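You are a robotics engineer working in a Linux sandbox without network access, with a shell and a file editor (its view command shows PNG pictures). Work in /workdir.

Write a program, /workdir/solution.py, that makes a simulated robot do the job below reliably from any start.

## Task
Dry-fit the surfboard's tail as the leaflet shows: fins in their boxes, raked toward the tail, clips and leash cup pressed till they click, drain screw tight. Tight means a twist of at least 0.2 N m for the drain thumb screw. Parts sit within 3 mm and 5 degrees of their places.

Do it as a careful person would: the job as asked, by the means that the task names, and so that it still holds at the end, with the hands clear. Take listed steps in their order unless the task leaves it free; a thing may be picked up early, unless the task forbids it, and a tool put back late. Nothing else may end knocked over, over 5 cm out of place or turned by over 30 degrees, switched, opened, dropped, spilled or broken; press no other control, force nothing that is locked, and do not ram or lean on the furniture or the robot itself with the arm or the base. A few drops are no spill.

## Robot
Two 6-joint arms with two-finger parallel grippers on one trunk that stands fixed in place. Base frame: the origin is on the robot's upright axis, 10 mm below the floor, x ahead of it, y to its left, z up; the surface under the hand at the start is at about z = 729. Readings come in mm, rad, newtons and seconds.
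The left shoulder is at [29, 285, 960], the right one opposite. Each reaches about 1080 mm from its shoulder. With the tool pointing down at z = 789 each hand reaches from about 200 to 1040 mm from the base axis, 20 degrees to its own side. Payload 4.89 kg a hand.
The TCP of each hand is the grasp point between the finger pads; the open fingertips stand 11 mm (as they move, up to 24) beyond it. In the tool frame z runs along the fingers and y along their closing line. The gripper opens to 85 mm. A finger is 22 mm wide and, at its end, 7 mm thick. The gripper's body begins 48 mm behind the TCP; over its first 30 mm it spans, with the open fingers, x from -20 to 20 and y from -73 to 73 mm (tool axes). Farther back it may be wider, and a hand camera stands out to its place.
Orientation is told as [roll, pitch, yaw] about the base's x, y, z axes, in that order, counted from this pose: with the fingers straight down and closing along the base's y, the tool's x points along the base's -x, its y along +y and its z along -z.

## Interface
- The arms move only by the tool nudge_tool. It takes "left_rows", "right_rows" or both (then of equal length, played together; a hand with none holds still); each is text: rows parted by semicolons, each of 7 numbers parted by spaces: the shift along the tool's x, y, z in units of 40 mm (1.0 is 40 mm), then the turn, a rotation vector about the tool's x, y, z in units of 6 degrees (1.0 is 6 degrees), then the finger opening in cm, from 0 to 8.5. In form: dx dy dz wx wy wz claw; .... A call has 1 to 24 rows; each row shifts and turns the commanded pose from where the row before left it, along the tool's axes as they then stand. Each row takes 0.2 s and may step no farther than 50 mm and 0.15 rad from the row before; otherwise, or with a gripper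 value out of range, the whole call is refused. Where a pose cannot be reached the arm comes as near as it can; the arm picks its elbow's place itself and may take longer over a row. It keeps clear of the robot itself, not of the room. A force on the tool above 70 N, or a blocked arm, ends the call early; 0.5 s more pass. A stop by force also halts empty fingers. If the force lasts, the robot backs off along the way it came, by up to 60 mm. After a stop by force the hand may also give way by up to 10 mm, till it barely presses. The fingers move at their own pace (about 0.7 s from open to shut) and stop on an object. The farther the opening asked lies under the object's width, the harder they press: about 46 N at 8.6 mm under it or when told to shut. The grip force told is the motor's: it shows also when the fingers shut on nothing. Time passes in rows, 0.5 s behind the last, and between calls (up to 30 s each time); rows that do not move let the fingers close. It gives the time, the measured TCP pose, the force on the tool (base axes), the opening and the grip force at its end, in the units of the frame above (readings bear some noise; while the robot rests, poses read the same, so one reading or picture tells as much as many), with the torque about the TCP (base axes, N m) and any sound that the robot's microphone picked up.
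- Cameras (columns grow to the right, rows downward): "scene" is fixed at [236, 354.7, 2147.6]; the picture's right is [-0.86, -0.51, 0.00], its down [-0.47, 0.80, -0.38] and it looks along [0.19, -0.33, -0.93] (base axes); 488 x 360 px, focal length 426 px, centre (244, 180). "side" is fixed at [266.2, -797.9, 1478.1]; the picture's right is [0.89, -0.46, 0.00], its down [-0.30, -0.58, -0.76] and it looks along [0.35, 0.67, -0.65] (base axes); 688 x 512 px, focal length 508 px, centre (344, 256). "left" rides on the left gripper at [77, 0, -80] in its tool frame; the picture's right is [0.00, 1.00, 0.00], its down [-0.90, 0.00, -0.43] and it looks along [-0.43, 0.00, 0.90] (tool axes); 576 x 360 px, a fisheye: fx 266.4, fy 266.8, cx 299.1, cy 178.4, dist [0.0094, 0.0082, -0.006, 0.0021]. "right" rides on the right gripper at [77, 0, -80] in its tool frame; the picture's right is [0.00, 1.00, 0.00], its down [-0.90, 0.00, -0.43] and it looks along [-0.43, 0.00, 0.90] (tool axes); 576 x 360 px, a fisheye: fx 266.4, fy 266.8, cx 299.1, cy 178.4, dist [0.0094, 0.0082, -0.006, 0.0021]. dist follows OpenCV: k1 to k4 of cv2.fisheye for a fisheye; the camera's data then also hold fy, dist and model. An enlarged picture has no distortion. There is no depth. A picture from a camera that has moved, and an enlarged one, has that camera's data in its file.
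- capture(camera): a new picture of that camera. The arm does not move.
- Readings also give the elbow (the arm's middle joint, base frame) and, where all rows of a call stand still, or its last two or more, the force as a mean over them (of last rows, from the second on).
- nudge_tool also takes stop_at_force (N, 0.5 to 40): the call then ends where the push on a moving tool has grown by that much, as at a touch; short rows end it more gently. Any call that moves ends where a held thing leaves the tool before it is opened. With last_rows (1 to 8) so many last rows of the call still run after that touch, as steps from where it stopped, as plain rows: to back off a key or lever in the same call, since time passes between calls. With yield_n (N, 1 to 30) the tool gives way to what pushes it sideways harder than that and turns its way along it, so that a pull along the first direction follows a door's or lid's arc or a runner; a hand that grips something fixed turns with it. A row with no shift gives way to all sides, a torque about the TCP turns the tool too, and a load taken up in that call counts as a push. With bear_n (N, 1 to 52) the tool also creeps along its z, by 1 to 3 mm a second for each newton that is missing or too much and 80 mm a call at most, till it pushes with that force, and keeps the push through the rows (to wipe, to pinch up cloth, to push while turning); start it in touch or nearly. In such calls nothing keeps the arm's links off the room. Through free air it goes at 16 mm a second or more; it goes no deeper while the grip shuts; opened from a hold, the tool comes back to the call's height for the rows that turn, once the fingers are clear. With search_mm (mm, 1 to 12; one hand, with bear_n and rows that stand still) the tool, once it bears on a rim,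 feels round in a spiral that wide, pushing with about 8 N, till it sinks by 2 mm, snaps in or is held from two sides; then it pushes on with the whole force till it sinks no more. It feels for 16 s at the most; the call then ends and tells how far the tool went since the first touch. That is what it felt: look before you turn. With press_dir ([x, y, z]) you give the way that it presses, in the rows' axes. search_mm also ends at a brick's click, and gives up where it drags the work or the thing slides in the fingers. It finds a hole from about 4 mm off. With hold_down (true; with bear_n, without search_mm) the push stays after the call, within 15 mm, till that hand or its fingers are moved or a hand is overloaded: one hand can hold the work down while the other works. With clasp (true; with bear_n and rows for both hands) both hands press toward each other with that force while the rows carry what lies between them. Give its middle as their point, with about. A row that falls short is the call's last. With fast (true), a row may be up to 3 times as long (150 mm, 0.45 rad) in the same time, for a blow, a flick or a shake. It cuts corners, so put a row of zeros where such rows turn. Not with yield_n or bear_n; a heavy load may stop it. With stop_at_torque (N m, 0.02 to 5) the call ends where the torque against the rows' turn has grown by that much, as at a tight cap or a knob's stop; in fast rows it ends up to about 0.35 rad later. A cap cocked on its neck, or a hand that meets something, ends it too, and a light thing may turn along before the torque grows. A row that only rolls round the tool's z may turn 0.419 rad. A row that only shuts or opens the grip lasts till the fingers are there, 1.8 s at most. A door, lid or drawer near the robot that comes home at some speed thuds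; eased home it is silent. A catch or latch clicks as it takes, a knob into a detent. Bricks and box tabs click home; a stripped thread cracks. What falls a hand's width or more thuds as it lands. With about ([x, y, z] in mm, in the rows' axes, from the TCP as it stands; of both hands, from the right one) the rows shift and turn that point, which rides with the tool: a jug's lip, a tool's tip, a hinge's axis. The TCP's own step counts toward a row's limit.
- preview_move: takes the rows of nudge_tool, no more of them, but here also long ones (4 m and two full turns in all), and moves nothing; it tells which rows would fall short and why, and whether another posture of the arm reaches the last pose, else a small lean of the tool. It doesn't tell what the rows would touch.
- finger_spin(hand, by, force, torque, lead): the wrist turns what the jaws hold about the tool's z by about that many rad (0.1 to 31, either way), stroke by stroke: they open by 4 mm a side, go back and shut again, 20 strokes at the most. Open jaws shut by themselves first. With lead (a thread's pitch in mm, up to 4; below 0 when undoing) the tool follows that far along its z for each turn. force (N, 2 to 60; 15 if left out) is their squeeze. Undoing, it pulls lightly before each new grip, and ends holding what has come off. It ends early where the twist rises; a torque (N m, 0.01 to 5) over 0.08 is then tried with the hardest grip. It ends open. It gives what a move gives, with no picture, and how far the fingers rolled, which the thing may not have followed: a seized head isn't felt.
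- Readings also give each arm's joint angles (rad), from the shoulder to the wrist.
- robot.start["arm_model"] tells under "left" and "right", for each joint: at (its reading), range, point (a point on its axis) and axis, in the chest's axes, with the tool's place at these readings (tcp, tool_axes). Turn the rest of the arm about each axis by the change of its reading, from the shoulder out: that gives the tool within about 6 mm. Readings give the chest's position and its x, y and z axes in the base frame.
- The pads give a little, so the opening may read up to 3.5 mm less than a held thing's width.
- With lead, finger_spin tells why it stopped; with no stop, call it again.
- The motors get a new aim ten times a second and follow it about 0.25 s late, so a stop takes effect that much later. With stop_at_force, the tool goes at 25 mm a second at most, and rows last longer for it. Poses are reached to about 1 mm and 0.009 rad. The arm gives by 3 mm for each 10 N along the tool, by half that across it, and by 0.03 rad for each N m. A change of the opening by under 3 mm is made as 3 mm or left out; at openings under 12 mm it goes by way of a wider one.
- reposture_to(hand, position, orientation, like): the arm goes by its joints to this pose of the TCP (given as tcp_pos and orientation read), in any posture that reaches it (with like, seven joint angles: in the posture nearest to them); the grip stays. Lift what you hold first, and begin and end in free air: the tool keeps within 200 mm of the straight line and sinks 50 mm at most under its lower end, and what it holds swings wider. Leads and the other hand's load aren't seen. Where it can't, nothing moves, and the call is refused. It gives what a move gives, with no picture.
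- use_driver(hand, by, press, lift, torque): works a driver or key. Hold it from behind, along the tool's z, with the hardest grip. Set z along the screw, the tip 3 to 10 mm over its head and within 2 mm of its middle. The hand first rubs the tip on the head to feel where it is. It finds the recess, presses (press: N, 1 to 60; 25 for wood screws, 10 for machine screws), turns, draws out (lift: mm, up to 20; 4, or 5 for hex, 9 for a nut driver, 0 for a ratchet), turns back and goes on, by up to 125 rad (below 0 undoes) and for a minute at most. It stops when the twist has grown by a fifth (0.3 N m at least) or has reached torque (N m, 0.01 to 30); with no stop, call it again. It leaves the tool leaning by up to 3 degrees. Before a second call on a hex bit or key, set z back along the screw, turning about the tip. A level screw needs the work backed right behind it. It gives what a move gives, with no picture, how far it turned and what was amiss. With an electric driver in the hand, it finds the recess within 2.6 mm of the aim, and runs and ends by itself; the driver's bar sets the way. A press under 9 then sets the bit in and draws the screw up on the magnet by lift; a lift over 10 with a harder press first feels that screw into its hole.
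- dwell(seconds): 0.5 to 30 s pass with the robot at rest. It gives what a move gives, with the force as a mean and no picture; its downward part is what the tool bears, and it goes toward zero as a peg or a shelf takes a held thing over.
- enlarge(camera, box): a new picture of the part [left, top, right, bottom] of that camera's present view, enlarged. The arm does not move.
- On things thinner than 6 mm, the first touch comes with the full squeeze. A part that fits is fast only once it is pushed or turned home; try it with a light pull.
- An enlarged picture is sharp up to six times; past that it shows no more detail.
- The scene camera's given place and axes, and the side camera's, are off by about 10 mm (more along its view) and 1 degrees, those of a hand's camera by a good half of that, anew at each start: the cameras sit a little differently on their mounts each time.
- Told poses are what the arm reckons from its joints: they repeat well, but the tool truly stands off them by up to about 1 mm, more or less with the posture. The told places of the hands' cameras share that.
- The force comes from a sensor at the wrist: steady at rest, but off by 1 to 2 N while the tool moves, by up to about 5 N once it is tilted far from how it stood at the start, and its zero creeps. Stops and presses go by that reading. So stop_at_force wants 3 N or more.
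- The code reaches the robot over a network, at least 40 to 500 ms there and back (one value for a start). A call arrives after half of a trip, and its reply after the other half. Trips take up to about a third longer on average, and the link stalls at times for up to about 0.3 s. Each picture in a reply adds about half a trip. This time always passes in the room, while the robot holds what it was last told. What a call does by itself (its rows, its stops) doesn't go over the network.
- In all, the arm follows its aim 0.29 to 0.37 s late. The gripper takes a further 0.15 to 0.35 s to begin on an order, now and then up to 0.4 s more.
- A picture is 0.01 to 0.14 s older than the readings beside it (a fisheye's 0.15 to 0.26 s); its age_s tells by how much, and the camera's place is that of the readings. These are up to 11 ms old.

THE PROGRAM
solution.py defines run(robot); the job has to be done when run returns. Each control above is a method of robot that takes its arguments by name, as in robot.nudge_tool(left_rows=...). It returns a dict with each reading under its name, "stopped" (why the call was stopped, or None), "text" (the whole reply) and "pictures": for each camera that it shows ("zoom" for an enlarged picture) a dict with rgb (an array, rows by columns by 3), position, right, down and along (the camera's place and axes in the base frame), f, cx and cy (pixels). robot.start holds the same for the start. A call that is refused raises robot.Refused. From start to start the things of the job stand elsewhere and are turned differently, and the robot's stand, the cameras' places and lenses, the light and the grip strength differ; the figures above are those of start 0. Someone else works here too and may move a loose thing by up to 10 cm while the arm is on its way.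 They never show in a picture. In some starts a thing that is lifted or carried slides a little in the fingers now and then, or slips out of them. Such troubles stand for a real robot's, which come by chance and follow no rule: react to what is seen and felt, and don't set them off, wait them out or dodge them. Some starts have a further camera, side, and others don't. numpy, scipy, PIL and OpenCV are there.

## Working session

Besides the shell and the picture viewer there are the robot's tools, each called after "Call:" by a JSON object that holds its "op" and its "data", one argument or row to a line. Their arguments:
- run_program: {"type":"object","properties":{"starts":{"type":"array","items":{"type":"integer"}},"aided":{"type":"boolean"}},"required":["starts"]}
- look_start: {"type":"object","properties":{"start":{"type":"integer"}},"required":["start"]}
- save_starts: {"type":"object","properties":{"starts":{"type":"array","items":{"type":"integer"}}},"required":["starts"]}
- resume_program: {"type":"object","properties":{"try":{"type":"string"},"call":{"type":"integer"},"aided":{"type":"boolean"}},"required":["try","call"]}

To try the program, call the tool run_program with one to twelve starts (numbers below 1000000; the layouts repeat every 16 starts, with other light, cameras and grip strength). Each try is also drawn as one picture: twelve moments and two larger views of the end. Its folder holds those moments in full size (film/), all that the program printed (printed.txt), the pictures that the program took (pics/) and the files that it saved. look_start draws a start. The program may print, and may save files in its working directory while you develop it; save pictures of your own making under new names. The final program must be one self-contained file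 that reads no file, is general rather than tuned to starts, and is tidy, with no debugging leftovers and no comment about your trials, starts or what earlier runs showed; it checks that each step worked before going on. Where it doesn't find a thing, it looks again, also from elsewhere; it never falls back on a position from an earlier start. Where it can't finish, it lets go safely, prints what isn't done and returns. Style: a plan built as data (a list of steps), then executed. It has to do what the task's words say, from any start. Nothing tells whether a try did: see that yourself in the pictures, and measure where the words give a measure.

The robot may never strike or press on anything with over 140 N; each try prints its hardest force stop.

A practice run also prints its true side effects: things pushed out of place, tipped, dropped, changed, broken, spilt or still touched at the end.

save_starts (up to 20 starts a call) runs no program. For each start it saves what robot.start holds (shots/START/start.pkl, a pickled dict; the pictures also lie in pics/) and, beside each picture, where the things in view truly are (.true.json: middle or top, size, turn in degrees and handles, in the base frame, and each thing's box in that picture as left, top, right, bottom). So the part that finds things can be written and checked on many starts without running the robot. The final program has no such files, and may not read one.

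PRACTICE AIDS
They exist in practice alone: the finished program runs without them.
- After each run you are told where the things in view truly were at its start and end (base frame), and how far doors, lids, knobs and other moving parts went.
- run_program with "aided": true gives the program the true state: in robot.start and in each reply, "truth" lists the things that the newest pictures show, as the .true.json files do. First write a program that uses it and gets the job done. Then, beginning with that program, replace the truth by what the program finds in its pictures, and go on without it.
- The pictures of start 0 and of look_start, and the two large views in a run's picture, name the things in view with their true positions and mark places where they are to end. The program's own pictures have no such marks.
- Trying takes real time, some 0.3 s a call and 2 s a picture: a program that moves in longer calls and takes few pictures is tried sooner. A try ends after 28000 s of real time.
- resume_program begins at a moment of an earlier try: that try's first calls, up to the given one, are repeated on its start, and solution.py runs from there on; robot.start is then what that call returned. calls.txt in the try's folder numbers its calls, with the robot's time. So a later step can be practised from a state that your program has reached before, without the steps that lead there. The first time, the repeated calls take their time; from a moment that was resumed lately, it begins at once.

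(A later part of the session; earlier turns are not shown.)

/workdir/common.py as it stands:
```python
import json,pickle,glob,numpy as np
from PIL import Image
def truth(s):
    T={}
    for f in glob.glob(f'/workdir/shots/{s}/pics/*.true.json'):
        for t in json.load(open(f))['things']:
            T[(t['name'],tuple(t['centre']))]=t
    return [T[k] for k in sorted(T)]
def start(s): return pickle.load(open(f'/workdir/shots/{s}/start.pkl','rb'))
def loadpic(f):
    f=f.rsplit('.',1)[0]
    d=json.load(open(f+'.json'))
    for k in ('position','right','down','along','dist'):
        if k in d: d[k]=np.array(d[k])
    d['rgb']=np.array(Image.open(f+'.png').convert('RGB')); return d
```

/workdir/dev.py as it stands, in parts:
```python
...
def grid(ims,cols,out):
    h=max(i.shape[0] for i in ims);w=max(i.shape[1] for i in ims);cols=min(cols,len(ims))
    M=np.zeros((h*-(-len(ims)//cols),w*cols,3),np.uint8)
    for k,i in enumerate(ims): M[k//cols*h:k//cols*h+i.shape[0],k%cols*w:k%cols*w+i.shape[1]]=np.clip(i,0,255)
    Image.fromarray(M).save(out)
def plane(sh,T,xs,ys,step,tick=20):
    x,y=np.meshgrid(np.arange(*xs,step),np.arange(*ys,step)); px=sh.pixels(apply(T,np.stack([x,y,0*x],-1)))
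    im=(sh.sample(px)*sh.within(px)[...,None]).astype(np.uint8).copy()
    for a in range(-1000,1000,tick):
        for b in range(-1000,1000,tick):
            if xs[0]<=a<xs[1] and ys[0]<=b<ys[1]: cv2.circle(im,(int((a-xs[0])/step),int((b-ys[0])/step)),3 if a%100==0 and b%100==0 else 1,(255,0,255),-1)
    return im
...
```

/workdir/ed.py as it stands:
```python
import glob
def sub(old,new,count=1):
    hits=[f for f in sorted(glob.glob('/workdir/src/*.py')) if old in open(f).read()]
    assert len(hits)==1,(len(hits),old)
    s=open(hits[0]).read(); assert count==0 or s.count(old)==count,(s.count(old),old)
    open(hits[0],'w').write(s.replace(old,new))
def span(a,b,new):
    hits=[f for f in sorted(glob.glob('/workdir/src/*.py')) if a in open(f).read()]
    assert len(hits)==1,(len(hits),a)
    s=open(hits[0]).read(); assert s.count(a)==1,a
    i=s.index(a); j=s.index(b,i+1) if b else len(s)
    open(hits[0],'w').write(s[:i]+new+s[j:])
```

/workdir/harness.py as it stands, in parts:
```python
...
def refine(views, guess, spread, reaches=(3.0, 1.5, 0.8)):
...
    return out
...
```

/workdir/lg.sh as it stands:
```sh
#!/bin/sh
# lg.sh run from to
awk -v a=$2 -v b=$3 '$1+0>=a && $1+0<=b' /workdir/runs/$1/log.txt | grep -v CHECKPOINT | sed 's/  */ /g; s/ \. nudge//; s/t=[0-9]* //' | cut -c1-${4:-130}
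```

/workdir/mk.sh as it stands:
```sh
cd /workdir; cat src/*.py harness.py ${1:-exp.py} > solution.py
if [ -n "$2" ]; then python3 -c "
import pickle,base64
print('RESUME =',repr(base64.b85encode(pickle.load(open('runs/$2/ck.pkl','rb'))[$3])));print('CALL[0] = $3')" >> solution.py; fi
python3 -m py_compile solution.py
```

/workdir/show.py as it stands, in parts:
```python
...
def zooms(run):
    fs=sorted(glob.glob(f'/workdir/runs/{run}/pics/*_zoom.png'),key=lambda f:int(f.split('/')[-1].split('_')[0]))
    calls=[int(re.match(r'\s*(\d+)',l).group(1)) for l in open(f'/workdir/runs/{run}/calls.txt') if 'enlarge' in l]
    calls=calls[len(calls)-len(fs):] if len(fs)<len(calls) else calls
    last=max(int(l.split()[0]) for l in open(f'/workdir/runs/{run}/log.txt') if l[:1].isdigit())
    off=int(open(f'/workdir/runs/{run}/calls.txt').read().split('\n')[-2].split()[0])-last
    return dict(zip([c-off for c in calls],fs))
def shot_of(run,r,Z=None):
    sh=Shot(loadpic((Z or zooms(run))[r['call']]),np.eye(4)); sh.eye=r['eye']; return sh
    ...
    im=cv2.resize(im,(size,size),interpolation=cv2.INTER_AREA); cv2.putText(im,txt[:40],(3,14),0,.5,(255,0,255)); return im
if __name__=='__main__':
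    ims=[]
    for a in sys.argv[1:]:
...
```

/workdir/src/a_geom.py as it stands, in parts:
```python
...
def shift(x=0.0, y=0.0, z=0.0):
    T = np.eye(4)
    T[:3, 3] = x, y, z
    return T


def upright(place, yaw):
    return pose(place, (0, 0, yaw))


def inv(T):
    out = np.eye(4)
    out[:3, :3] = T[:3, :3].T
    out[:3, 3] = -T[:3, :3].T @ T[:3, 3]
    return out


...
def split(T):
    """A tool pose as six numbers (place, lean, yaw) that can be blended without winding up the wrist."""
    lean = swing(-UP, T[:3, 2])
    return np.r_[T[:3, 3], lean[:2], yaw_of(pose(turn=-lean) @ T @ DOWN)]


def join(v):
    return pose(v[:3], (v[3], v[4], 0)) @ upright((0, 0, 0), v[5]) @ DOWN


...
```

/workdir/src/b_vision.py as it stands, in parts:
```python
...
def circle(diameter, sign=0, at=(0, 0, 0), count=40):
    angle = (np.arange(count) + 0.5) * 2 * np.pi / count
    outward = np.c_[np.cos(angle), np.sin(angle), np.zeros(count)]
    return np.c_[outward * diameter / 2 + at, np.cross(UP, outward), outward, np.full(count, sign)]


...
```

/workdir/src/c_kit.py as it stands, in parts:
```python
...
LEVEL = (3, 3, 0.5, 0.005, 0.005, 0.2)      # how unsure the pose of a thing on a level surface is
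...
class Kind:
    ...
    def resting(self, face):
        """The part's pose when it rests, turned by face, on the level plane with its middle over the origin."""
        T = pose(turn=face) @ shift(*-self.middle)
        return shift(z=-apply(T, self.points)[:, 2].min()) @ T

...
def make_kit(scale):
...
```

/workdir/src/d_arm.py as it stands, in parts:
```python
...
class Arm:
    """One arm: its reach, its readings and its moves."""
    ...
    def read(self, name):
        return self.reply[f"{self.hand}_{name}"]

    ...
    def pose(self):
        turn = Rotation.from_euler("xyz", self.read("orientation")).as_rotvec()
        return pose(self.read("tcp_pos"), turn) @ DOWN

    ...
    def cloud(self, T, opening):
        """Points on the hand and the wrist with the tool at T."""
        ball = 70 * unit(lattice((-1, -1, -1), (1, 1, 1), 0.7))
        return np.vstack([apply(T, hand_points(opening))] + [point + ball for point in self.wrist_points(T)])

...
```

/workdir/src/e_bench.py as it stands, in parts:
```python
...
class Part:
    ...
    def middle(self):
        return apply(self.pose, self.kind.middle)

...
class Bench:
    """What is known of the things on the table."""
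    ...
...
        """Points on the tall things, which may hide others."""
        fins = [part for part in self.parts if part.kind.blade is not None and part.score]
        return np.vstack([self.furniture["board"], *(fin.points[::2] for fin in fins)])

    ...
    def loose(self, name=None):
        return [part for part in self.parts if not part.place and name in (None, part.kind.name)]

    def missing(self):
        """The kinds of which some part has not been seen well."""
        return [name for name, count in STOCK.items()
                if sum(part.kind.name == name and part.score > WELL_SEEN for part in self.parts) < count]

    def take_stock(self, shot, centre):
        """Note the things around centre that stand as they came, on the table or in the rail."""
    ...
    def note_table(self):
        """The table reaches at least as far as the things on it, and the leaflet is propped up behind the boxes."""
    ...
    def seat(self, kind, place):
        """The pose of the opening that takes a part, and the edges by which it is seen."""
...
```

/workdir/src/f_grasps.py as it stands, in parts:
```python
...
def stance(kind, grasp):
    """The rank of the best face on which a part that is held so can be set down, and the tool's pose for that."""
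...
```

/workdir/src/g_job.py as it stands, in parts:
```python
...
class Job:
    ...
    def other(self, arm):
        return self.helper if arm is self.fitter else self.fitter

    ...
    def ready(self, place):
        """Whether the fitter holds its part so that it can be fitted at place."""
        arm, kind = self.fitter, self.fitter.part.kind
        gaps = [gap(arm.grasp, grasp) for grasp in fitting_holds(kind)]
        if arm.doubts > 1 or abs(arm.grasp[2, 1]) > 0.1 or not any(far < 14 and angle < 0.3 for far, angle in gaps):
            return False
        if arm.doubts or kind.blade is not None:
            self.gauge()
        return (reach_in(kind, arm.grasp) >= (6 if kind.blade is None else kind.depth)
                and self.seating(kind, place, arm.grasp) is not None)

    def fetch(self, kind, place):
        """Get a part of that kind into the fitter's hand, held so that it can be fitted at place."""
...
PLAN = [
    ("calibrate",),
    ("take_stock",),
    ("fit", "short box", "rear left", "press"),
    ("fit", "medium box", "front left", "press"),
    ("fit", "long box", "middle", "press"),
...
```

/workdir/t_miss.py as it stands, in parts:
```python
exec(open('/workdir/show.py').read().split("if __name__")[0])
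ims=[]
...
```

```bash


''')
sub('fingers_at(self.pose, self.width)','hand_at(self.pose, self.width)[:-3]')
sub('fingers_at(T, self.width)','hand_at(T, self.width)[:-3]')
sub('fingers_at(other.pose, other.width, None)','hand_at(other.pose, other.width)')
sub('''        hand = np.vstack([lattice(low, high, 12) for low, high in hand_blocks(opening)])
''','')
sub('[apply(T, hand)] + [point','[apply(T, hand_points(opening))] + [point')
sub('''    @property
    def width(self):''','''    @property
    def pads(self):
        """The frame between the ends of the pads."""
        return self.pose @ shift(z=TIP - 5)

    @property
    def width(self):''')
sub('hand_blocks(min(85, np.ptp(between_pads(kind, grasp))))','hand_blocks(np.ptp(between_pads(kind, grasp)))')
sub('hand_blocks(min(85, opening_for(kind, grasp)))','hand_blocks(opening_for(kind, grasp))')
sub('min(85, opening_for(part.kind, hold))','opening_for(part.kind, hold)')
sub('np.minimum(85, opening_for(kind, grasp) - np.array([0, 4]))','opening_for(kind, grasp) - np.array([0, 4])')
sub('return np.ptp(between_pads(kind, grasp)) + (8 if kind.blade is None else 20)','return min(85, np.ptp(between_pads(kind, grasp)) + (8 if kind.blade is None else 20))')
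sub('''    def cloud(self, without=None):''','''    def cloud(self, *without):''')
sub('if part.score and part is not without)])','if part.score and part not in without)])')
sub('def screen(self, without=None):','def screen(self):')
sub(' and part.score and part is not without]',' and part.score]')
sub('''        self.parts = []
''','''        self.parts = [Part(self.kit[name], board, 0) for name in STOCK if name not in TABS for _ in range(STOCK[name])]
''')
sub('''        for rack, (y, fin) in itertools.product(self.loose("rack"), self.racked.items()):
            fin.pose = rack.pose @ shift(0, y * self.scale, rack.kind.high[2] - fin.kind.depth)
            self.parts += [fin] * (fin not in self.parts)''','''        rack, = self.loose("rack")
        for y, fin in self.racked.items() if rack.score else ():
            fin.pose = rack.pose @ shift(0, y * self.scale, rack.kind.high[2] - fin.kind.depth)
            if fin not in self.parts:
                self.parts.append(fin)''')
EOF
python3 /tmp/e.py
python3 - <<'EOF'
s=open('/workdir/harness.py').read()
i=s.index('_refine = refine'); j=s.index('def dump')
s=s[:i]+'''_refine = refine
def refine(views, guess, spread, reaches=(3.0, 1.5, 0.8)):
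    T, q = _refine(views, guess, spread, reaches)
    who = [f.name for f in traceback.extract_stack()[-7:-1] if f.name != 'measure']
    multi = any(w in who for w in ('spot', 'sight_board', 'slid', 'triangulate', 'take_stock'))
    for shot, edges in views:
        if 'slid' in who or 'triangulate' in who:
            if q <= max([r['q'] for r in REC if r['call'] == shot.call and r['who'] == who and r['reaches'] == reaches], default=-1): continue
        REC.append(dict(call=shot.call, eye=shot.eye, vis=shot.shows(apply(guess, edges[:, :3])), edges=edges.astype(np.float32), guess=guess, spread=spread, reaches=reaches, T=T, q=q, who=who, blocks=shot.blocks))
    if not multi: note('  fit', who[-1], '%.2f' % q, six(inv(guess) @ T))
    return T, q
_measure = Kind.measure
def measure(self, shots, T, *a, **k):
    n = len(REC); out = _measure(self, shots, T, *a, **k)
    for r in REC[n:]: r.update(kind=self.name, part0=T, part=out[0])
    return out
Kind.measure = measure
def _trace(name):
    f = getattr(Job, name)
    def g(self, *a, **k):
        note('>', name, *[x.hand if isinstance(x, Arm) else '%s %s' % (x.kind.name, six(x.pose)) if isinstance(x, Part) else six(x) if isinstance(x, np.ndarray) and x.shape == (4, 4) else x for x in a])
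        return f(self, *a, **k)
    g.__name__ = name; setattr(Job, name, g)
for _n in ('pick', 'draw_fin', 'hand_over', 'set_down', 'seek', 'survey', 'insert'): _trace(_n)
'''+s[j:]
open('/workdir/harness.py','w').write(s)
open('/workdir/exp.py','w').write('''
STOP = 99
def run(robot):
    try:
        if RESUME: J, first = restore(Spy(robot))
        else: J, first = Job(Spy(robot)), 0
        for i, step in list(enumerate(PLAN))[first:STOP]:
            for k in range(6):
                if i > 1: checkpoint(J, i)
                note('STEP', i, step)
                try: getattr(J, step[0])(*step[1:]); break
                except (Setback, robot.Refused) as e:
                    print(CALL[0], i, str(e)[:60]); note('SETBACK', e); J.recover()
            else:
                print('FAILED', step); break
            if i == 1: note('STOCK', J.bench.scale, J.bench.missing(), ['%s %.2f %.0f %.0f' % (p.kind.name, p.score, *p.pose[:2, 3]) for p in J.bench.parts])
        else: print('DONE')
        J.stand_clear()
    except Exception: traceback.print_exc(-3)
    dump()
''')
s=open('/workdir/dev.py').read()
s=s.replace("refine(sh,board_edges(1),B,","refine([(sh,board_edges(1))],B,").replace("b=Bench(upright(p,yaw_of(B)),sc)","b=Bench(upright(p,yaw_of(B)),sc); b.parts=[]")
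open('/workdir/dev.py','w').write(s)
EOF
sh mk.sh && echo ok; nproc; free -g
```

```text
ok
2
               total        used        free      shared  buff/cache   available
Mem:               3           0           3           0           0           3
Swap:              0           0           0
```

```bash
cd /workdir && cat >> show.py <<'EOF'
EOF
python3 - <<'EOF'
s=open('/workdir/show.py').read()
s=s.replace("if __name__=='__main__':\n    ims=[]",'''import zlib,io
class _U(pickle.Unpickler):
    def find_class(self,m,n):
        return globals()[n] if n in ('Job','Arm','Shot','Bench','Part','Kind','Solid') else super().find_class(m,n)
def ckpts(run): return pickle.load(open(f'/workdir/runs/{run}/ck.pkl','rb'))
def job_at(run,call=None):
    C=ckpts(run); return _U(io.BytesIO(zlib.decompress(C[call or min(C)]))).load()[0]
if __name__=='__main__' and sys.argv[0].endswith('show.py'):
    ims=[]''')
open('/workdir/show.py','w').write(s)
EOF
cat > t_stock.py <<'EOF'
exec(open('/workdir/show.py').read())
import time
for run in sys.argv[1:]:
    J=job_at(run); R=pickle.load(open(f'runs/{run}/rec.pkl','rb')); Z=zooms(run); c0=min(ckpts(run))
    b=Bench(J.bench.board,J.bench.scale); t0=time.time(); seen=set()
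    for r in R:
        if 'spot' in r['who'] and r['call'] not in seen and r['call']<=c0:
            seen.add(r['call']); sh=shot_of(run,r,Z); sh.blocks=r['blocks']; sh.screen=b.screen()
            H=r['blocks'][0][0]; ray=H[:3,:3]@[-.3,0,.954]; c=sh.eye[:3,3]+ray*(b.table-sh.eye[2,3])/ray[2]
            b.take_stock(sh,c)
    o=[]
    for p in sorted(b.parts,key=lambda p:p.kind.name):
        if p.kind.blade is not None: continue
        e=min([np.linalg.norm(p.pose[:3,3]-q.pose[:3,3]) for q in J.bench.parts if q.kind.name==p.kind.name],default=-1)
        o.append(f'{p.kind.name[:4]} {p.score:.2f}'+(f'/{e:.0f}' if abs(e)>1.5 else ''))
    print(run,len(seen),round(time.time()-t0),b.missing(),', '.join(o))
EOF
python3 t_stock.py 025_start1 025_start3 025_start4 026_start2 026_start5 026_start6 026_start7 026_start8 026_start9 026_start10 026_start15
```

```text
Traceback (most recent call last):
  File "/workdir/t_stock.py", line 8, in <module>
    seen.add(r['call']); sh=shot_of(run,r,Z); sh.blocks=r['blocks']; sh.screen=b.screen()
                                                        ~^^^^^^^^^^
KeyError: 'blocks'
```

```bash
cd /workdir && sed -i "s/sh.blocks=r\['blocks'\]; sh.screen=b.screen()/sh.screen=b.screen(); H=sh.told@inv(J.fitter.camera); sh.blocks=hand_at(H,85)[:-3]/; s/H=r\['blocks'\]\[0\]\[0\]; //" t_stock.py && python3 t_stock.py 025_start1 025_start3 025_start4 026_start2 026_start5 026_start6 026_start7 026_start8 026_start9 026_start10 026_start15
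```

```text
025_start1 4 18 ['rack'] clip 0.99/2, clip 0.99, clip 0.99/2, clip 0.95, clip 0.93, coll 0.91, cup 0.92, long 0.98, medi 0.98, medi 0.98, rack 0.59, scre 0.94, shor 0.98, shor 0.96
025_start3 5 24 [] clip 0.98, clip 0.98, clip 0.98, clip 0.97, clip 0.96, coll 0.81, cup 0.89, long 0.94, medi 0.98, medi 0.97, rack 0.88/2, scre 0.97, shor 0.99, shor 0.93
025_start4 4 19 ['rack'] clip 0.99, clip 0.98, clip 0.98, clip 0.97, clip 0.91, coll 0.86, cup 0.86, long 0.98, medi 0.96, medi 0.94, rack 0.55, scre 0.96, shor 0.99, shor 0.93
026_start2 14 64 ['short box'] clip 0.99/2, clip 0.98/3, clip 0.98, clip 0.97, clip 0.97/2, coll 0.87, cup 0.84, long 0.94, medi 0.96, medi 0.95, rack 0.71/4, scre 0.98, shor 0.89, shor 0.00/269
026_start5 7 32 ['rack'] clip 0.97, clip 0.97/3, clip 0.97, clip 0.95, clip 0.91, coll 0.89, cup 0.91, long 0.94, medi 0.99, medi 0.97, rack 0.60, scre 0.96/2, shor 0.97, shor 0.93
026_start6 6 28 ['rack'] clip 0.99, clip 0.99, clip 0.99, clip 0.97, clip 0.96, coll 0.88, cup 0.92, long 0.98, medi 0.98, medi 0.97, rack 0.62, scre 0.97, shor 0.99, shor 0.98
026_start7 5 23 [] clip 0.99, clip 0.98, clip 0.97, clip 0.96, clip 0.94, coll 0.89, cup 0.90, long 0.98, medi 0.98, medi 0.94, rack 0.96, scre 0.97, shor 0.99, shor 0.82
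026_start8 14 61 [] clip 0.99, clip 0.99, clip 0.97, clip 0.96, clip 0.91, coll 0.87, cup 0.82, long 0.93, medi 0.96, medi 0.94, rack 0.79/3, scre 0.98, shor 0.99, shor 0.95
026_start9 11 48 [] clip 0.99, clip 0.99, clip 0.99, clip 0.95, clip 0.92, coll 0.88, cup 0.83, long 0.96, medi 0.98, medi 0.97, rack 0.72, scre 0.96, shor 0.99, shor 0.95
026_start10 5 21 [] clip 0.99, clip 0.98, clip 0.98, clip 0.98, clip 0.97, coll 0.89, cup 0.97, long 0.81, medi 0.99, medi 0.98, rack 0.95, scre 0.98, shor 0.98, shor 0.98
026_start15 12 53 [] clip 0.97/2, clip 0.96, clip 0.95/2, clip 0.95/2, clip 0.93, coll 0.88, cup 0.91, long 0.93, medi 0.99, medi 0.98, rack 0.96, scre 0.99, shor 0.94, shor 0.91
```

```bash
cd /workdir && cat > t_rack.py <<'EOF'
exec(open('/workdir/show.py').read())
ims=[]
for run in sys.argv[1:]:
    J=job_at(run); R=pickle.load(open(f'runs/{run}/rec.pkl','rb')); Z=zooms(run)
    k=make_kit(J.bench.scale)['rack']; P=[p for p in J.bench.parts if p.kind.name=='rack'][0].pose
    rs=[r for r in R if 'look_at' in r['who'] and 'draw_fin' in r['who']]
    seen=set();o=[]
    for r in rs:
        if r['call'] in seen: continue
        seen.add(r['call']); sh=shot_of(run,r,Z)
        T,q=k.measure([sh],P,P,LEVEL,(6,3,1.5,.8)); T2,q2=refine([(sh,k.marks)],T,LEVEL,(2,1))
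        o.append('%.2f %s'%(q,(inv(T)@T2)[:3,3]))
        if len(seen)==1:
            im=plane(sh,T2@shift(z=k.high[2]),(10,90),(-135,135),.4,1000)
            for p in k.marks: cv2.circle(im,(int((p[0]-10)/.4),int((p[1]+135)/.4)),0,(255,0,255),-1)
            ims.append(im)
    print(run,o)
grid(ims,8,'v/m.png')
EOF
python3 t_rack.py 025_start1 025_start3 025_start4 026_start7 026_start8 026_start15
```

```text
025_start1 ['0.97 [ 0.16 -0.24 -0.84]', '0.96 [-0.06  0.38 -1.45]', '0.96 [-0.02  0.45 -1.37]', '0.96 [ 0.    0.44 -1.41]', '0.97 [ 0.02  0.5  -1.34]']
025_start3 []
025_start4 []
026_start7 ['0.93 [ 0.29 -0.13 -0.81]', '0.92 [ 0.15  0.53 -1.41]', '0.93 [ 0.21  0.57 -1.43]', '0.91 [ 0.19  0.64 -1.43]', '0.95 [ 0.04  0.56 -1.55]']
026_start8 ['0.86 [ 0.3   0.04 -0.51]', '0.85 [ 0.1   0.59 -1.1 ]', '0.85 [ 0.17  0.64 -1.16]', '0.84 [ 0.2   0.62 -1.18]', '0.87 [ 0.01  0.52 -1.2 ]']
026_start15 []
```

View /workdir/v/m.png

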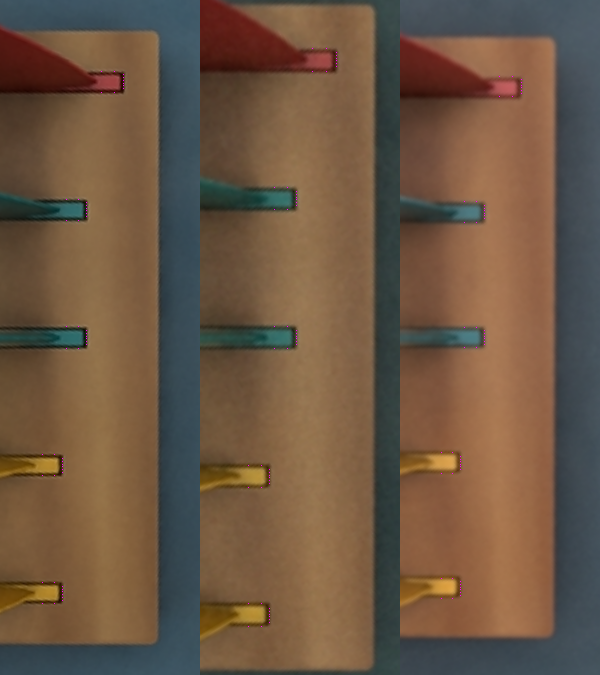

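```bash
cd /workdir && cat >> dev.py <<'EOF'
def renew(J):
    """an old checkpoint's job with the present kit"""
    o=J.bench; b=Bench(o.board,o.scale); b.parts=[]; b.racked={}
    for p in o.parts:
        q=Part(b.kit[p.kind.name],p.pose,p.score,p.place); b.parts.append(q)
        for y,f in o.racked.items():
            if f is p: b.racked[y]=q
    b.furniture.update(o.furniture); b.spots=getattr(o,'spots',b.spots); J.bench=b
    for a in J.arms: a.doubts=0
    return J
EOF
cat > t_plan.py <<'EOF'
exec(open('/workdir/show.py').read())
import time
note=lambda *a:None
class Dry(Job):
    def travel(self,arm,T,alone=True): arm.aim=T
    def find(self,kind): return [self.p]
    def gauge(self): pass
    def pick(self,arm,part,grasp,opening):
        arm.part,arm.grasp=part,grasp; v=split(part.pose@grasp); self.o.append('pick%s(l%.2f r%.2f y%.1f)'%(arm.hand[0],np.hypot(*v[3:5]),(part.pose@grasp)[2,1],v[5]))
    def hand_over(self,giver,T,grasp):
        t=self.other(giver); t.part,t.grasp,giver.part=giver.part,grasp,None
        a,b=split(T@giver.grasp),split(T@grasp); self.o.append('pass(l%.2f y%.1f/l%.2f y%.1f)'%(np.hypot(*a[3:5]),a[5],np.hypot(*b[3:5]),b[5]))
    def let_go(self,arm):
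        p=arm.part; p.pose=shift(z=-25)@arm.aim@inv(arm.grasp); arm.part=None; self.o.append('down(%d %.0f %.0f)'%(stance(p.kind,arm.grasp)[0],*p.middle[:2]))
Arm.feel=lambda *a,**k:0; Arm.move=lambda *a,**k:0
def dry(J,p,place):
    J.__class__=Dry; J.p=p; J.o=[]; t0=time.time(); keep=p.pose
    try: J.fetch(p.kind,place)
    except Setback as e: J.o.append('!!'+str(e))
    for a in J.arms: a.part=None
    p.pose=keep
    return '%.0fs '%(time.time()-t0)+' '.join(J.o)
if __name__=='__main__' and 't_plan' in sys.argv[0]:
  run=sys.argv[1]; J=renew(job_at(run)); b=J.bench; b.note_table(); print(len(b.spots)); done=set(); rng=np.random.default_rng(0)
  for _,name,place,fin in PLAN[2:]:
    p=b.loose(name)[0]; k=p.kind
    if name not in done:
        done.add(name); b.racked={y:f for y,f in b.racked.items() if f is not p}
        for i,face in enumerate(k.faces):
            t=cKDTree(b.cloud(p)[:,:2]); spot=b.spots[t.query(b.spots[:,:2])[0].argmax()]
            p.pose=upright(spot,rng.uniform(0,6.3))@k.resting(face); print(name,i,dry(J,p,place))
    p.pose=b.seat(k,place)[0]@shift(z=-k.depth); p.place=place
EOF
python3 t_plan.py 026_start8
```

```text
678
short box 0 0s pickl(l0.00 r0.00 y0.9)
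short box 1 1s pickl(l0.78 r0.00 y1.7) down(0 483 -10) pickl(l0.00 r0.00 y-0.0)
short box 2 1s pickl(l0.78 r0.00 y-2.9) down(0 483 -10) pickl(l0.00 r0.00 y-0.0)
short box 3 2s pickl(l0.78 r0.00 y-3.0) down(1 560 -28) pickl(l0.78 r-0.00 y0.8) down(0 483 -10) pickl(l0.00 r0.00 y-0.0)
short box 4 2s pickl(l0.78 r0.00 y2.0) down(1 560 -28) pickl(l0.78 r0.00 y-2.4) down(0 483 -10) pickl(l0.00 r0.00 y-0.0)
short box 5 2s pickl(l0.78 r-0.00 y-0.5) down(1 560 -28) pickl(l0.78 r-0.00 y-0.8) down(0 545 -28) pickl(l0.00 r-0.00 y-0.8)
medium box 0 0s pickl(l0.00 r0.00 y0.7)
medium box 1 1s pickl(l0.78 r0.00 y-1.7) down(0 483 -10) pickl(l0.00 r0.00 y-0.0)
medium box 2 1s pickl(l0.78 r0.00 y0.3) down(0 483 -10) pickl(l0.00 r0.00 y-0.0)
medium box 3 2s pickl(l0.78 r0.00 y-0.4) down(1 560 -28) pickl(l0.78 r-0.00 y-2.4) down(0 483 -10) pickl(l0.00 r0.00 y-0.0)
medium box 4 2s pickl(l0.78 r0.00 y2.0) down(1 560 -28) pickl(l0.78 r0.00 y-2.4) down(0 483 -10) pickl(l0.00 r0.00 y-0.0)
medium box 5 3s pickl(l0.78 r0.00 y-3.1) down(1 560 -28) pickl(l0.78 r0.00 y-0.8) down(0 483 -10) pickl(l0.00 r0.00 y-0.0)
long box 0 0s pickl(l0.00 r0.00 y-0.9)
long box 1 3s pickr(l0.00 r0.00 y-1.4) down(1 760 -113) pickl(l0.78 r0.00 y1.2) down(0 483 -10) pickl(l0.00 r0.00 y-0.0)
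long box 2 1s pickl(l0.78 r0.00 y1.5) down(0 483 -10) pickl(l0.00 r0.00 y-0.0)
long box 3 8s pickr(l0.79 r-0.15 y-2.1) down(1 727 -191) pickl(l0.78 r0.00 y1.2) down(0 483 -10) pickl(l0.00 r0.00 y-0.0)
long box 4 3s pickr(l0.78 r0.00 y2.3) down(1 727 -191) pickr(l0.78 r0.00 y-2.0) down(0 773 -208) pickl(l0.17 r0.00 y-0.4)
long box 5 5s pickr(l0.78 r0.00 y0.3) down(1 727 -175) pickr(l0.78 r0.00 y-0.8) down(0 773 -208) pickl(l0.17 r0.00 y-0.4)
collar 0 1s pickl(l0.00 r0.00 y-0.5)
collar 1 2s pickr(l0.78 r-0.00 y-0.5) down(0 697 -143) pickl(l0.00 r-0.00 y-0.8)
collar 2 2s pickr(l0.78 r-0.00 y0.2) down(0 697 -143) pickl(l0.00 r-0.00 y-0.8)
collar 3 3s pickr(l0.78 r0.00 y-0.8) down(1 697 -143) pickr(l0.89 r-0.47 y-1.0) down(0 697 -143) pickl(l0.00 r-0.00 y-0.3)
cup 0 0s pickl(l0.00 r0.00 y-2.1)
cup 1 1s pickl(l0.78 r0.00 y-2.2) down(0 697 -143) pickl(l0.00 r0.00 y-1.6)
cup 2 1s pickl(l0.78 r-0.09 y0.7) down(0 697 -143) pickl(l0.00 r-0.00 y-1.5)
cup 3 3s pickr(l0.78 r0.00 y-0.7) down(1 697 -143) pickr(l0.78 r0.00 y-0.8) down(0 697 -143) pickl(l0.00 r0.00 y-0.8)
screw 0 1s pickl(l0.00 r0.00 y-0.8)
screw 1 4s pickl(l0.00 r0.00 y-0.1) down(1 697 -143) pickr(l0.78 r0.00 y-0.8) down(0 697 -143) pickl(l0.00 r0.00 y-0.8)
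screw 2 2s pickl(l0.78 r0.00 y1.2)
screw 3 5s pickr(l0.78 r-0.00 y-0.6) down(1 697 -143) pickr(l0.89 r-0.47 y-1.0) down(0 697 -143) pickl(l0.00 r0.00 y-0.3)
keel 0 0s pickr(l0.00 r0.00 y-1.3) pass(l0.98 y-2.6/l0.59 y0.3)
keel 1 0s pickr(l0.00 r0.00 y-1.3) pass(l0.98 y-2.7/l0.59 y-2.5)
large fin 0 0s pickr(l0.00 r-0.00 y-1.6) pass(l0.98 y0.1/l0.59 y-0.0)
large fin 1 0s pickr(l0.00 r0.00 y0.8) pass(l0.98 y-2.7/l0.59 y-2.5)
small fin 0 0s pickr(l0.17 r-0.00 y0.8) pass(l0.95 y0.3/l0.57 y-0.2)
small fin 1 0s pickr(l0.17 r-0.00 y1.3) pass(l0.95 y-0.3/l0.57 y-3.0)
clip 0 1s pickr(l0.00 r0.00 y-0.1) down(0 697 -143) pickl(l0.00 r0.00 y-0.8)
clip 1 1s pickr(l0.78 r0.00 y-0.7) down(0 697 -143) pickl(l0.00 r0.00 y-0.8)
clip 2 1s pickr(l0.78 r-0.00 y-0.4) down(0 697 -143) pickl(l0.00 r-0.00 y-0.8)
clip 3 2s pickr(l0.78 r0.00 y-0.9) down(1 697 -143) pickr(l0.78 r-0.00 y0.8) down(0 697 -143) pickl(l0.00 r0.00 y-0.8)
clip 4 1s pickr(l0.78 r-0.00 y-1.1) down(0 697 -143) pickl(l0.00 r-0.00 y0.8)
clip 5 2s pickr(l0.78 r0.00 y-1.1) down(1 697 -143) pickr(l0.78 r0.00 y-0.8) down(0 697 -143) pickl(l0.00 r0.00 y-0.8)
```

```bash
cd /workdir && python3 - <<'EOF'
from ed import *
sub('far < 14 and angle < 0.3','far < 14 and angle < 0.22')
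EOF
sh mk.sh && echo built
```

```text
built
```

Call:
{"op": "run_program", "data": {
  "starts": [2,6,9,10]
}}

```text
start 2: the program ran to its end; ended at 711 s after 301 calls; force stops 0; side effects: none; picture: runs/027_start2/film.png
truly, at the start (base frame, mm): long fin box middle [860.0, -38.0, 739.0], turned -90.0 degrees; keel fin middle [1000.0, -284.0, 820.0], turned 89.0 degrees; short fin box middle [716.0, 65.0, 739.0], turned -99.0 degrees; small side fin middle [799.0, -281.0, 792.0], turned 89.0 degrees; short fin box middle [980.0, 18.0, 739.0], turned -93.0 degrees; small side fin middle [849.0, -282.0, 792.0], turned 89.0 degrees; medium fin box middle [913.0, -15.0, 739.0], turned -88.0 degrees; large side fin middle [899.0, -284.0, 801.0], turned 89.0 degrees; medium fin box middle [804.0, -45.0, 739.0], turned -80.0 degrees; large side fin middle [949.0, -285.0, 801.0], turned 89.0 degrees; drain collar middle [592.0, 108.0, 739.0], turned -93.0 degrees; lock clip middle [639.0, -346.0, 749.0], turned -97.0 degrees; lock clip middle [645.0, -299.0, 749.0], turned -97.0 degrees; lock clip middle [651.0, -251.0, 749.0], turned -97.0 degrees; lock clip middle [658.0, -203.0, 749.0], turned -97.0 degrees; lock clip middle [664.0, -156.0, 749.0], turned -97.0 degrees
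truly, at the end (base frame, mm): long fin box middle [784.0, 312.0, 797.0], turned -85.0 degrees; keel fin middle [1012.0, -281.0, 819.0], turned 90.0 degrees; short fin box middle [680.0, 290.0, 797.0], turned -86.0 degrees; small side fin middle [801.0, -281.0, 792.0], turned 90.0 degrees; short fin box middle [890.0, 307.0, 797.0], turned -85.0 degrees; small side fin middle [851.0, -281.0, 792.0], turned 90.0 degrees; medium fin box middle [931.0, 460.0, 797.0], turned -85.0 degrees; large side fin middle [901.0, -282.0, 801.0], turned 90.0 degrees; medium fin box middle [615.0, 434.0, 797.0], turned -85.0 degrees; large side fin middle [947.0, -283.0, 801.0], turned 89.0 degrees; drain collar middle [770.0, 485.0, 797.0], turned -105.0 degrees; lock clip middle [639.0, -346.0, 749.0], turned -97.0 degrees; lock clip middle [645.0, -299.0, 749.0], turned -97.0 degrees; lock clip middle [651.0, -251.0, 749.0], turned -97.0 degrees; lock clip middle [658.0, -203.0, 749.0], turned -97.0 degrees; lock clip middle [664.0, -156.0, 749.0], turned -97.0 degrees
272 10 the fingers met something on their way to the keel
277 10 the fingers met something on their way to the keel
282 10 the fingers met something on their way to the keel
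287 10 the fingers met something on their way to the keel
292 10 the fingers met something on their way to the keel
299 10 the fingers did not close on the keel
FAILED ('fit', 'keel', 'middle', 'inspect')

start 6: the program ran to its end; ended at 1516 s after 610 calls; force stops 0; side effects: none; picture: runs/027_start6/film.png
truly, at the start (base frame, mm): long fin box middle [730.0, -178.0, 732.0], turned -102.0 degrees; keel fin middle [778.0, -459.0, 814.0], turned 71.0 degrees; short fin box middle [587.0, -209.0, 732.0], turned -103.0 degrees; small side fin middle [583.0, -391.0, 785.0], turned 71.0 degrees; short fin box middle [860.0, -192.0, 732.0], turned -106.0 degrees; small side fin middle [632.0, -408.0, 785.0], turned 71.0 degrees; medium fin box middle [783.0, -157.0, 732.0], turned -103.0 degrees; large side fin middle [680.0, -427.0, 795.0], turned 71.0 degrees; medium fin box middle [684.0, -151.0, 732.0], turned -104.0 degrees; large side fin middle [729.0, -444.0, 795.0], turned 71.0 degrees; drain collar middle [528.0, 0.0, 732.0], turned -101.0 degrees; lock clip middle [469.0, -456.0, 741.0], turned -103.0 degrees; lock clip middle [481.0, -408.0, 741.0], turned -103.0 degrees; lock clip middle [492.0, -359.0, 741.0], turned -103.0 degrees; lock clip middle [504.0, -311.0, 741.0], turned -103.0 degrees; lock clip middle [515.0, -263.0, 741.0], turned -103.0 degrees
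truly, at the end (base frame, mm): long fin box middle [749.0, 122.0, 791.0], turned -102.0 degrees; keel fin middle [744.0, 95.0, 870.0], turned 78.0 degrees; short fin box middle [640.0, 130.0, 791.0], turned -102.0 degrees; small side fin middle [635.0, 103.0, 842.0], turned 78.0 degrees; short fin box middle [853.0, 86.0, 791.0], turned -102.0 degrees; small side fin middle [848.0, 59.0, 842.0], turned 78.0 degrees; medium fin box middle [938.0, 225.0, 791.0], turned -101.0 degrees; large side fin middle [612.0, 262.0, 852.0], turned 78.0 degrees; medium fin box middle [618.0, 291.0, 791.0], turned -102.0 degrees; large side fin middle [932.0, 196.0, 852.0], turned 79.0 degrees; drain collar middle [785.0, 297.0, 791.0], turned -85.0 degrees; lock clip middle [764.0, 191.0, 805.0], turned -101.0 degrees; lock clip middle [862.0, 131.0, 805.0], turned 79.0 degrees; lock clip middle [649.0, 174.0, 805.0], turned 79.0 degrees; lock clip middle [949.0, 280.0, 805.0], turned -101.0 degrees; lock clip middle [629.0, 345.0, 805.0], turned -102.0 degrees
453 14 the small fin has shifted in the fingers
DONE

start 9: the program ran to its end; ended at 1001 s after 394 calls; force stops 0; side effects: none; picture: runs/027_start9/film.png
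truly, at the start (base frame, mm): long fin box middle [723.0, -133.0, 725.0], turned -87.0 degrees; keel fin middle [834.0, -376.0, 811.0], turned 83.0 degrees; short fin box middle [600.0, -156.0, 725.0], turned -94.0 degrees; small side fin middle [620.0, -349.0, 781.0], turned 83.0 degrees; short fin box middle [851.0, -106.0, 725.0], turned -104.0 degrees; small side fin middle [673.0, -355.0, 781.0], turned 83.0 degrees; medium fin box middle [784.0, -108.0, 725.0], turned -90.0 degrees; large side fin middle [727.0, -364.0, 791.0], turned 83.0 degrees; medium fin box middle [658.0, -88.0, 725.0], turned -98.0 degrees; large side fin middle [780.0, -370.0, 791.0], turned 83.0 degrees; drain collar middle [531.0, 16.0, 725.0], turned -125.0 degrees; lock clip middle [495.0, -419.0, 735.0], turned -96.0 degrees; lock clip middle [501.0, -367.0, 735.0], turned -96.0 degrees; lock clip middle [507.0, -316.0, 735.0], turned -96.0 degrees; lock clip middle [512.0, -264.0, 735.0], turned -96.0 degrees; lock clip middle [518.0, -213.0, 735.0], turned -96.0 degrees
truly, at the end (base frame, mm): long fin box middle [695.0, 215.0, 787.0], turned -93.0 degrees; keel fin middle [694.0, 186.0, 870.0], turned 87.0 degrees; short fin box middle [580.0, 205.0, 787.0], turned -93.0 degrees; small side fin middle [620.0, -349.0, 781.0], turned 83.0 degrees; short fin box middle [808.0, 194.0, 787.0], turned 87.0 degrees; small side fin middle [673.0, -355.0, 781.0], turned 83.0 degrees; medium fin box middle [873.0, 352.0, 787.0], turned -93.0 degrees; large side fin middle [529.0, 338.0, 850.0], turned 88.0 degrees; medium fin box middle [531.0, 368.0, 787.0], turned -93.0 degrees; large side fin middle [871.0, 321.0, 850.0], turned 87.0 degrees; drain collar middle [703.0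, 402.0, 787.0], turned 150.0 degrees; lock clip middle [495.0, -419.0, 735.0], turned -96.0 degrees; lock clip middle [501.0, -367.0, 735.0], turned -96.0 degrees; lock clip middle [507.0, -316.0, 735.0], turned -96.0 degrees; lock clip middle [512.0, -264.0, 735.0], turned -96.0 degrees; lock clip middle [518.0, -213.0, 735.0], turned -96.0 degrees
385 12 the left arm cannot reach that far
386 12 the left arm cannot reach that far
387 12 the left arm cannot reach that far
388 12 the left arm cannot reach that far
390 12 the left arm was held up: left hand out of reach, approached
392 12 the left arm was held up: left hand out of reach, approached
FAILED ('fit', 'large fin', 'front left', 'inspect')

start 10: the program ran to its end; ended at 1283 s after 502 calls; force stops 1, the hardest at 84 N; side effects: none; picture: runs/027_start10/film.png
truly, at the start (base frame, mm): long fin box middle [721.0, -88.0, 727.0], turned -95.0 degrees; keel fin middle [756.0, -442.0, 814.0], turned 68.0 degrees; short fin box middle [583.0, -153.0, 727.0], turned -100.0 degrees; small side fin middle [554.0, -363.0, 784.0], turned 68.0 degrees; short fin box middle [826.0, -186.0, 727.0], turned -96.0 degrees; small side fin middle [605.0, -383.0, 784.0], turned 68.0 degrees; medium fin box middle [770.0, -163.0, 727.0], turned -95.0 degrees; large side fin middle [655.0, -404.0, 794.0], turned 68.0 degrees; medium fin box middle [647.0, -160.0, 727.0], turned -106.0 degrees; large side fin middle [705.0, -424.0, 794.0], turned 68.0 degrees; drain collar middle [483.0, -5.0, 727.0], turned -93.0 degrees; lock clip middle [456.0, -384.0, 737.0], turned -103.0 degrees; lock clip middle [467.0, -333.0, 737.0], turned -103.0 degrees; lock clip middle [479.0, -282.0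, 737.0], turned -103.0 degrees; lock clip middle [490.0, -231.0, 737.0], turned -103.0 degrees; lock clip middle [502.0, -180.0, 737.0], turned -103.0 degrees
truly, at the end (base frame, mm): long fin box middle [713.0, 169.0, 790.0], turned 81.0 degrees; keel fin middle [708.0, 141.0, 874.0], turned 81.0 degrees; short fin box middle [597.0, 170.0, 790.0], turned -99.0 degrees; small side fin middle [554.0, -363.0, 784.0], turned 68.0 degrees; short fin box middle [824.0, 135.0, 790.0], turned 81.0 degrees; small side fin middle [605.0, -383.0, 784.0], turned 68.0 degrees; medium fin box middle [905.0, 286.0, 790.0], turned -99.0 degrees; large side fin middle [561.0, 309.0, 854.0], turned 81.0 degrees; medium fin box middle [565.0, 339.0, 790.0], turned -99.0 degrees; large side fin middle [900.0, 256.0, 854.0], turned 81.0 degrees; drain collar middle [741.0, 354.0, 790.0], turned -97.0 degrees; lock clip middle [456.0, -384.0, 737.0], turned -103.0 degrees; lock clip middle [467.0, -333.0, 737.0], turned -103.0 degrees; lock clip middle [479.0, -282.0, 737.0], turned -103.0 degrees; lock clip middle [490.0, -231.0, 737.0], turned -103.0 degrees; lock clip middle [502.0, -180.0, 737.0], turned -103.0 degrees
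131 4 the left arm was held up: stopped in row 9 (left hand): the 
493 12 the left arm cannot reach that far
494 12 the left arm cannot reach that far
495 12 the left arm cannot reach that far
496 12 the left arm cannot reach that far
498 12 the left arm was held up: left hand out of reach, approached
500 12 the left arm was held up: left hand out of reach, approached
FAILED ('fit', 'large fin', 'front left', 'inspect')
```

```bash
cd /workdir && sh lg.sh 027_start10 490 501 170; echo; grep -n "F \[.* [5-8][0-9]\.[0-9]* *\]" runs/027_start10/log.txt | cut -c1-150; echo; sh lg.sh 027_start9 381 393 170; echo; sh lg.sh 027_start2 264 278
```

```text
490 l stop=10 [565.7 339.6 847. ] F [0.9 0.3 0.7] w 6.3 TOUCH {'stops so far': '1, the hardest at 84 N'}
490 SUNK 14.2 of 14.6
491 l [565.6 339.6 847. ] F [0.8 0.6 0.1] w 22.0 {'stops so far': '1, the hardest at 84 N'}
492 l [565.4 339.5 871.8] F [ 0.1 -0.2 -0.1] w 22.0 {'stops so far': '1, the hardest at 84 N'}
493 l [565.2 339.4 922.2] F [ 0.9 0.2 -0.3] w 22.0 {'stops so far': '1, the hardest at 84 N'}
493 SETBACK the left arm cannot reach that far
493 STEP 12 ('fit', 'large fin', 'front left', 'inspect')
494 l [565.7 339.9 972.3] F [ 0.6 -0.1 -0.2] w 85.0 {'stops so far': '1, the hardest at 84 N'}
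494 SETBACK the left arm cannot reach that far
494 STEP 12 ('fit', 'large fin', 'front left', 'inspect')
495 l [ 565.8 340. 1022.4] F [ 0.7 0.2 -0.4] w 85.0 {'stops so far': '1, the hardest at 84 N'}
495 SETBACK the left arm cannot reach that far
495 STEP 12 ('fit', 'large fin', 'front left', 'inspect')
496 l [ 566.2 339.8 1072. ] F [ 0.3 0.2 -0.3] w 85.0 {'stops so far': '1, the hardest at 84 N'}
496 SETBACK the left arm cannot reach that far
496 STEP 12 ('fit', 'large fin', 'front left', 'inspect')
497 l [ 565.9 340. 1122.2] F [ 0.8 0.5 -0.2] w 85.0 {'stops so far': '1, the hardest at 84 N'}
498 l [ 403.9 376.6 1030.9] F [2.3 0.1 0.7] w 85.0 {'left hand out of reach, approached as far as the arm can': "row 14 (row 14: the arm would meet the robot's body; shor
498 SETBACK the left arm was held up: left hand out of reach, approached as far as the arm can
498 STEP 12 ('fit', 'large fin', 'front left', 'inspect')
499 l [ 403.9 376.6 1081.3] F [1.7 0.8 0.3] w 85.0 {'stops so far': '1, the hardest at 84 N'}
500 l [ 404.2 376.7 1081.5] F [1.6 0.3 0. ] w 85.0 {'left hand out of reach, approached as far as the arm can': "row 3 (row 3: the arm would meet the robot's body; short 
500 SETBACK the left arm was held up: left hand out of reach, approached as far as the arm can
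501 l [ 398.4 680.2 1119.4] F [ 0.1 -0.1 0.2] w 85.0 {'stops so far': '1, the hardest at 84 N'}


381 l [530.9 370.6 861. ] F [-0.2 0.5 -0.4] w 6.3 
382 l stop=10 [530.7 370.4 844.8] F [0.1 0. 0.8] w 6.3 TOUCH 
382 SUNK 13.7 of 14.5
383 l [530.7 370.4 844.8] F [-0.1 0.2 0.6] w 21.8 
384 l [530.4 370. 869.7] F [-0.1 0.1 -0.3] w 21.8 
385 l [530.5 369.9 919.7] F [-0.2 0.1 0. ] w 21.8 
385 SETBACK the left arm cannot reach that far
385 STEP 12 ('fit', 'large fin', 'front left', 'inspect')
386 l [530.7 370.3 970. ] F [ 0. 0.2 -0.4] w 85.1 
386 SETBACK the left arm cannot reach that far
386 STEP 12 ('fit', 'large fin', 'front left', 'inspect')
387 l [ 530.9 370.2 1020.4] F [-0.2 0.2 -0.5] w 85.1 
387 SETBACK the left arm cannot reach that far
387 STEP 12 ('fit', 'large fin', 'front left', 'inspect')
388 l [ 530.6 370.6 1070.7] F [-0.7 0.2 -0.3] w 85.1 
388 SETBACK the left arm cannot reach that far
388 STEP 12 ('fit', 'large fin', 'front left', 'inspect')
389 l [ 530.9 371.1 1120.5] F [-0.6 0.1 -0.3] w 85.1 
390 l [ 395.1 389.3 1032.7] F [-1.3 -2.5 0.1] w 85.1 {'left hand out of reach, approached as far as the arm can': "row 13 (row 13: the arm would meet the robot's body; sh
390 SETBACK the left arm was held up: left hand out of reach, approached as far as the arm can
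390 STEP 12 ('fit', 'large fin', 'front left', 'inspect')
391 l [ 394.8 389.3 1082.7] F [-1.7 -2.1 -0.4] w 85.1 
392 l [ 394.8 389.3 1082.6] F [-1.5 -2.1 -0.6] w 85.1 {'left hand out of reach, approached as far as the arm can': "row 3 (row 3: the arm would meet the robot's body; sho
392 SETBACK the left arm was held up: left hand out of reach, approached as far as the arm can
393 l [ 399.2 680.4 1118.7] F [-0.1 -0.2 -0.1] w 85.1 

264 l stop=4 [769.9 485.7 846.6] F [-0.8 -0.2 1. ] w 0.0 TOUCH 
264 PROUD -0.2
264 PROUD -0.2
265 l [769.7 485.7 876.3] F [-0.3 0.4 -0.3] w 0.0 
265 STEP 10 ('fit', 'keel', 'middle', 'inspect')
265 > draw_fin keel [1001.27 -256.89 741.29 | -8 5 1554]
266 l [ 399.8 679.3 1119.6] F [-0.1 -0.3 -0.7] w 0.0 
267 r [ 888.3 -267.2 993. ] F [-0.2 0. -0.4] w 85.2 
268 r [ 889. -266.3 996.7] F [ 0. 0.1 -0.5] w 85.2 
269 fit look_at 0.90 [-1.54 -0.25 -0.15 | -0 1 -1]
269 fit look_at 0.90 [0.17 -0.45 -0.48 | 1 2 -1]
270 r [ 969.7 -346.6 942.8] F [-1.7 1.2 0.5] w 36.0 
271 r stop=6 [ 975.4 -345.9 908.3] F [-1.6 0.9 1.5] w 36.0 TOUCH 
272 r [ 969.2 -347. 941.3] F [-1.3 1.4 -0.1] w 36.0 
272 SETBACK the fingers met something on their way to the keel
272 STEP 10 ('fit', 'keel', 'middle', 'inspect')
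272 > draw_fin keel [999.73 -257.23 741.08 | -118 -103 1550]
273 r [ 899.9 -262.8 997.4] F [ 0.3 0. -0.6] w 85.2 
274 fit look_at 0.85 [-0.05 0.06 0.12 | 1 2 -0]
274 fit look_at 0.90 [0.18 -0.40 -0.39 | 0 1 -1]
275 r [ 969.9 -346.1 942.7] F [-1.9 1.5 0.2] w 35.6 
276 r stop=6 [ 974.7 -346.1 908.2] F [-1.6 1.4 1.8] w 35.6 TOUCH 
277 r [ 969.7 -346.6 942.1] F [-1.6 1.6 0.3] w 35.6 
277 SETBACK the fingers met something on their way to the keel
277 STEP 10 ('fit', 'keel', 'middle', 'inspect')
277 > draw_fin keel [999.68 -257.20 741.00 | -116 -102 1550]
278 r [ 899.9 -263.4 996.9] F [ 0.1 -0.2 -0.7] w 85.2 
```

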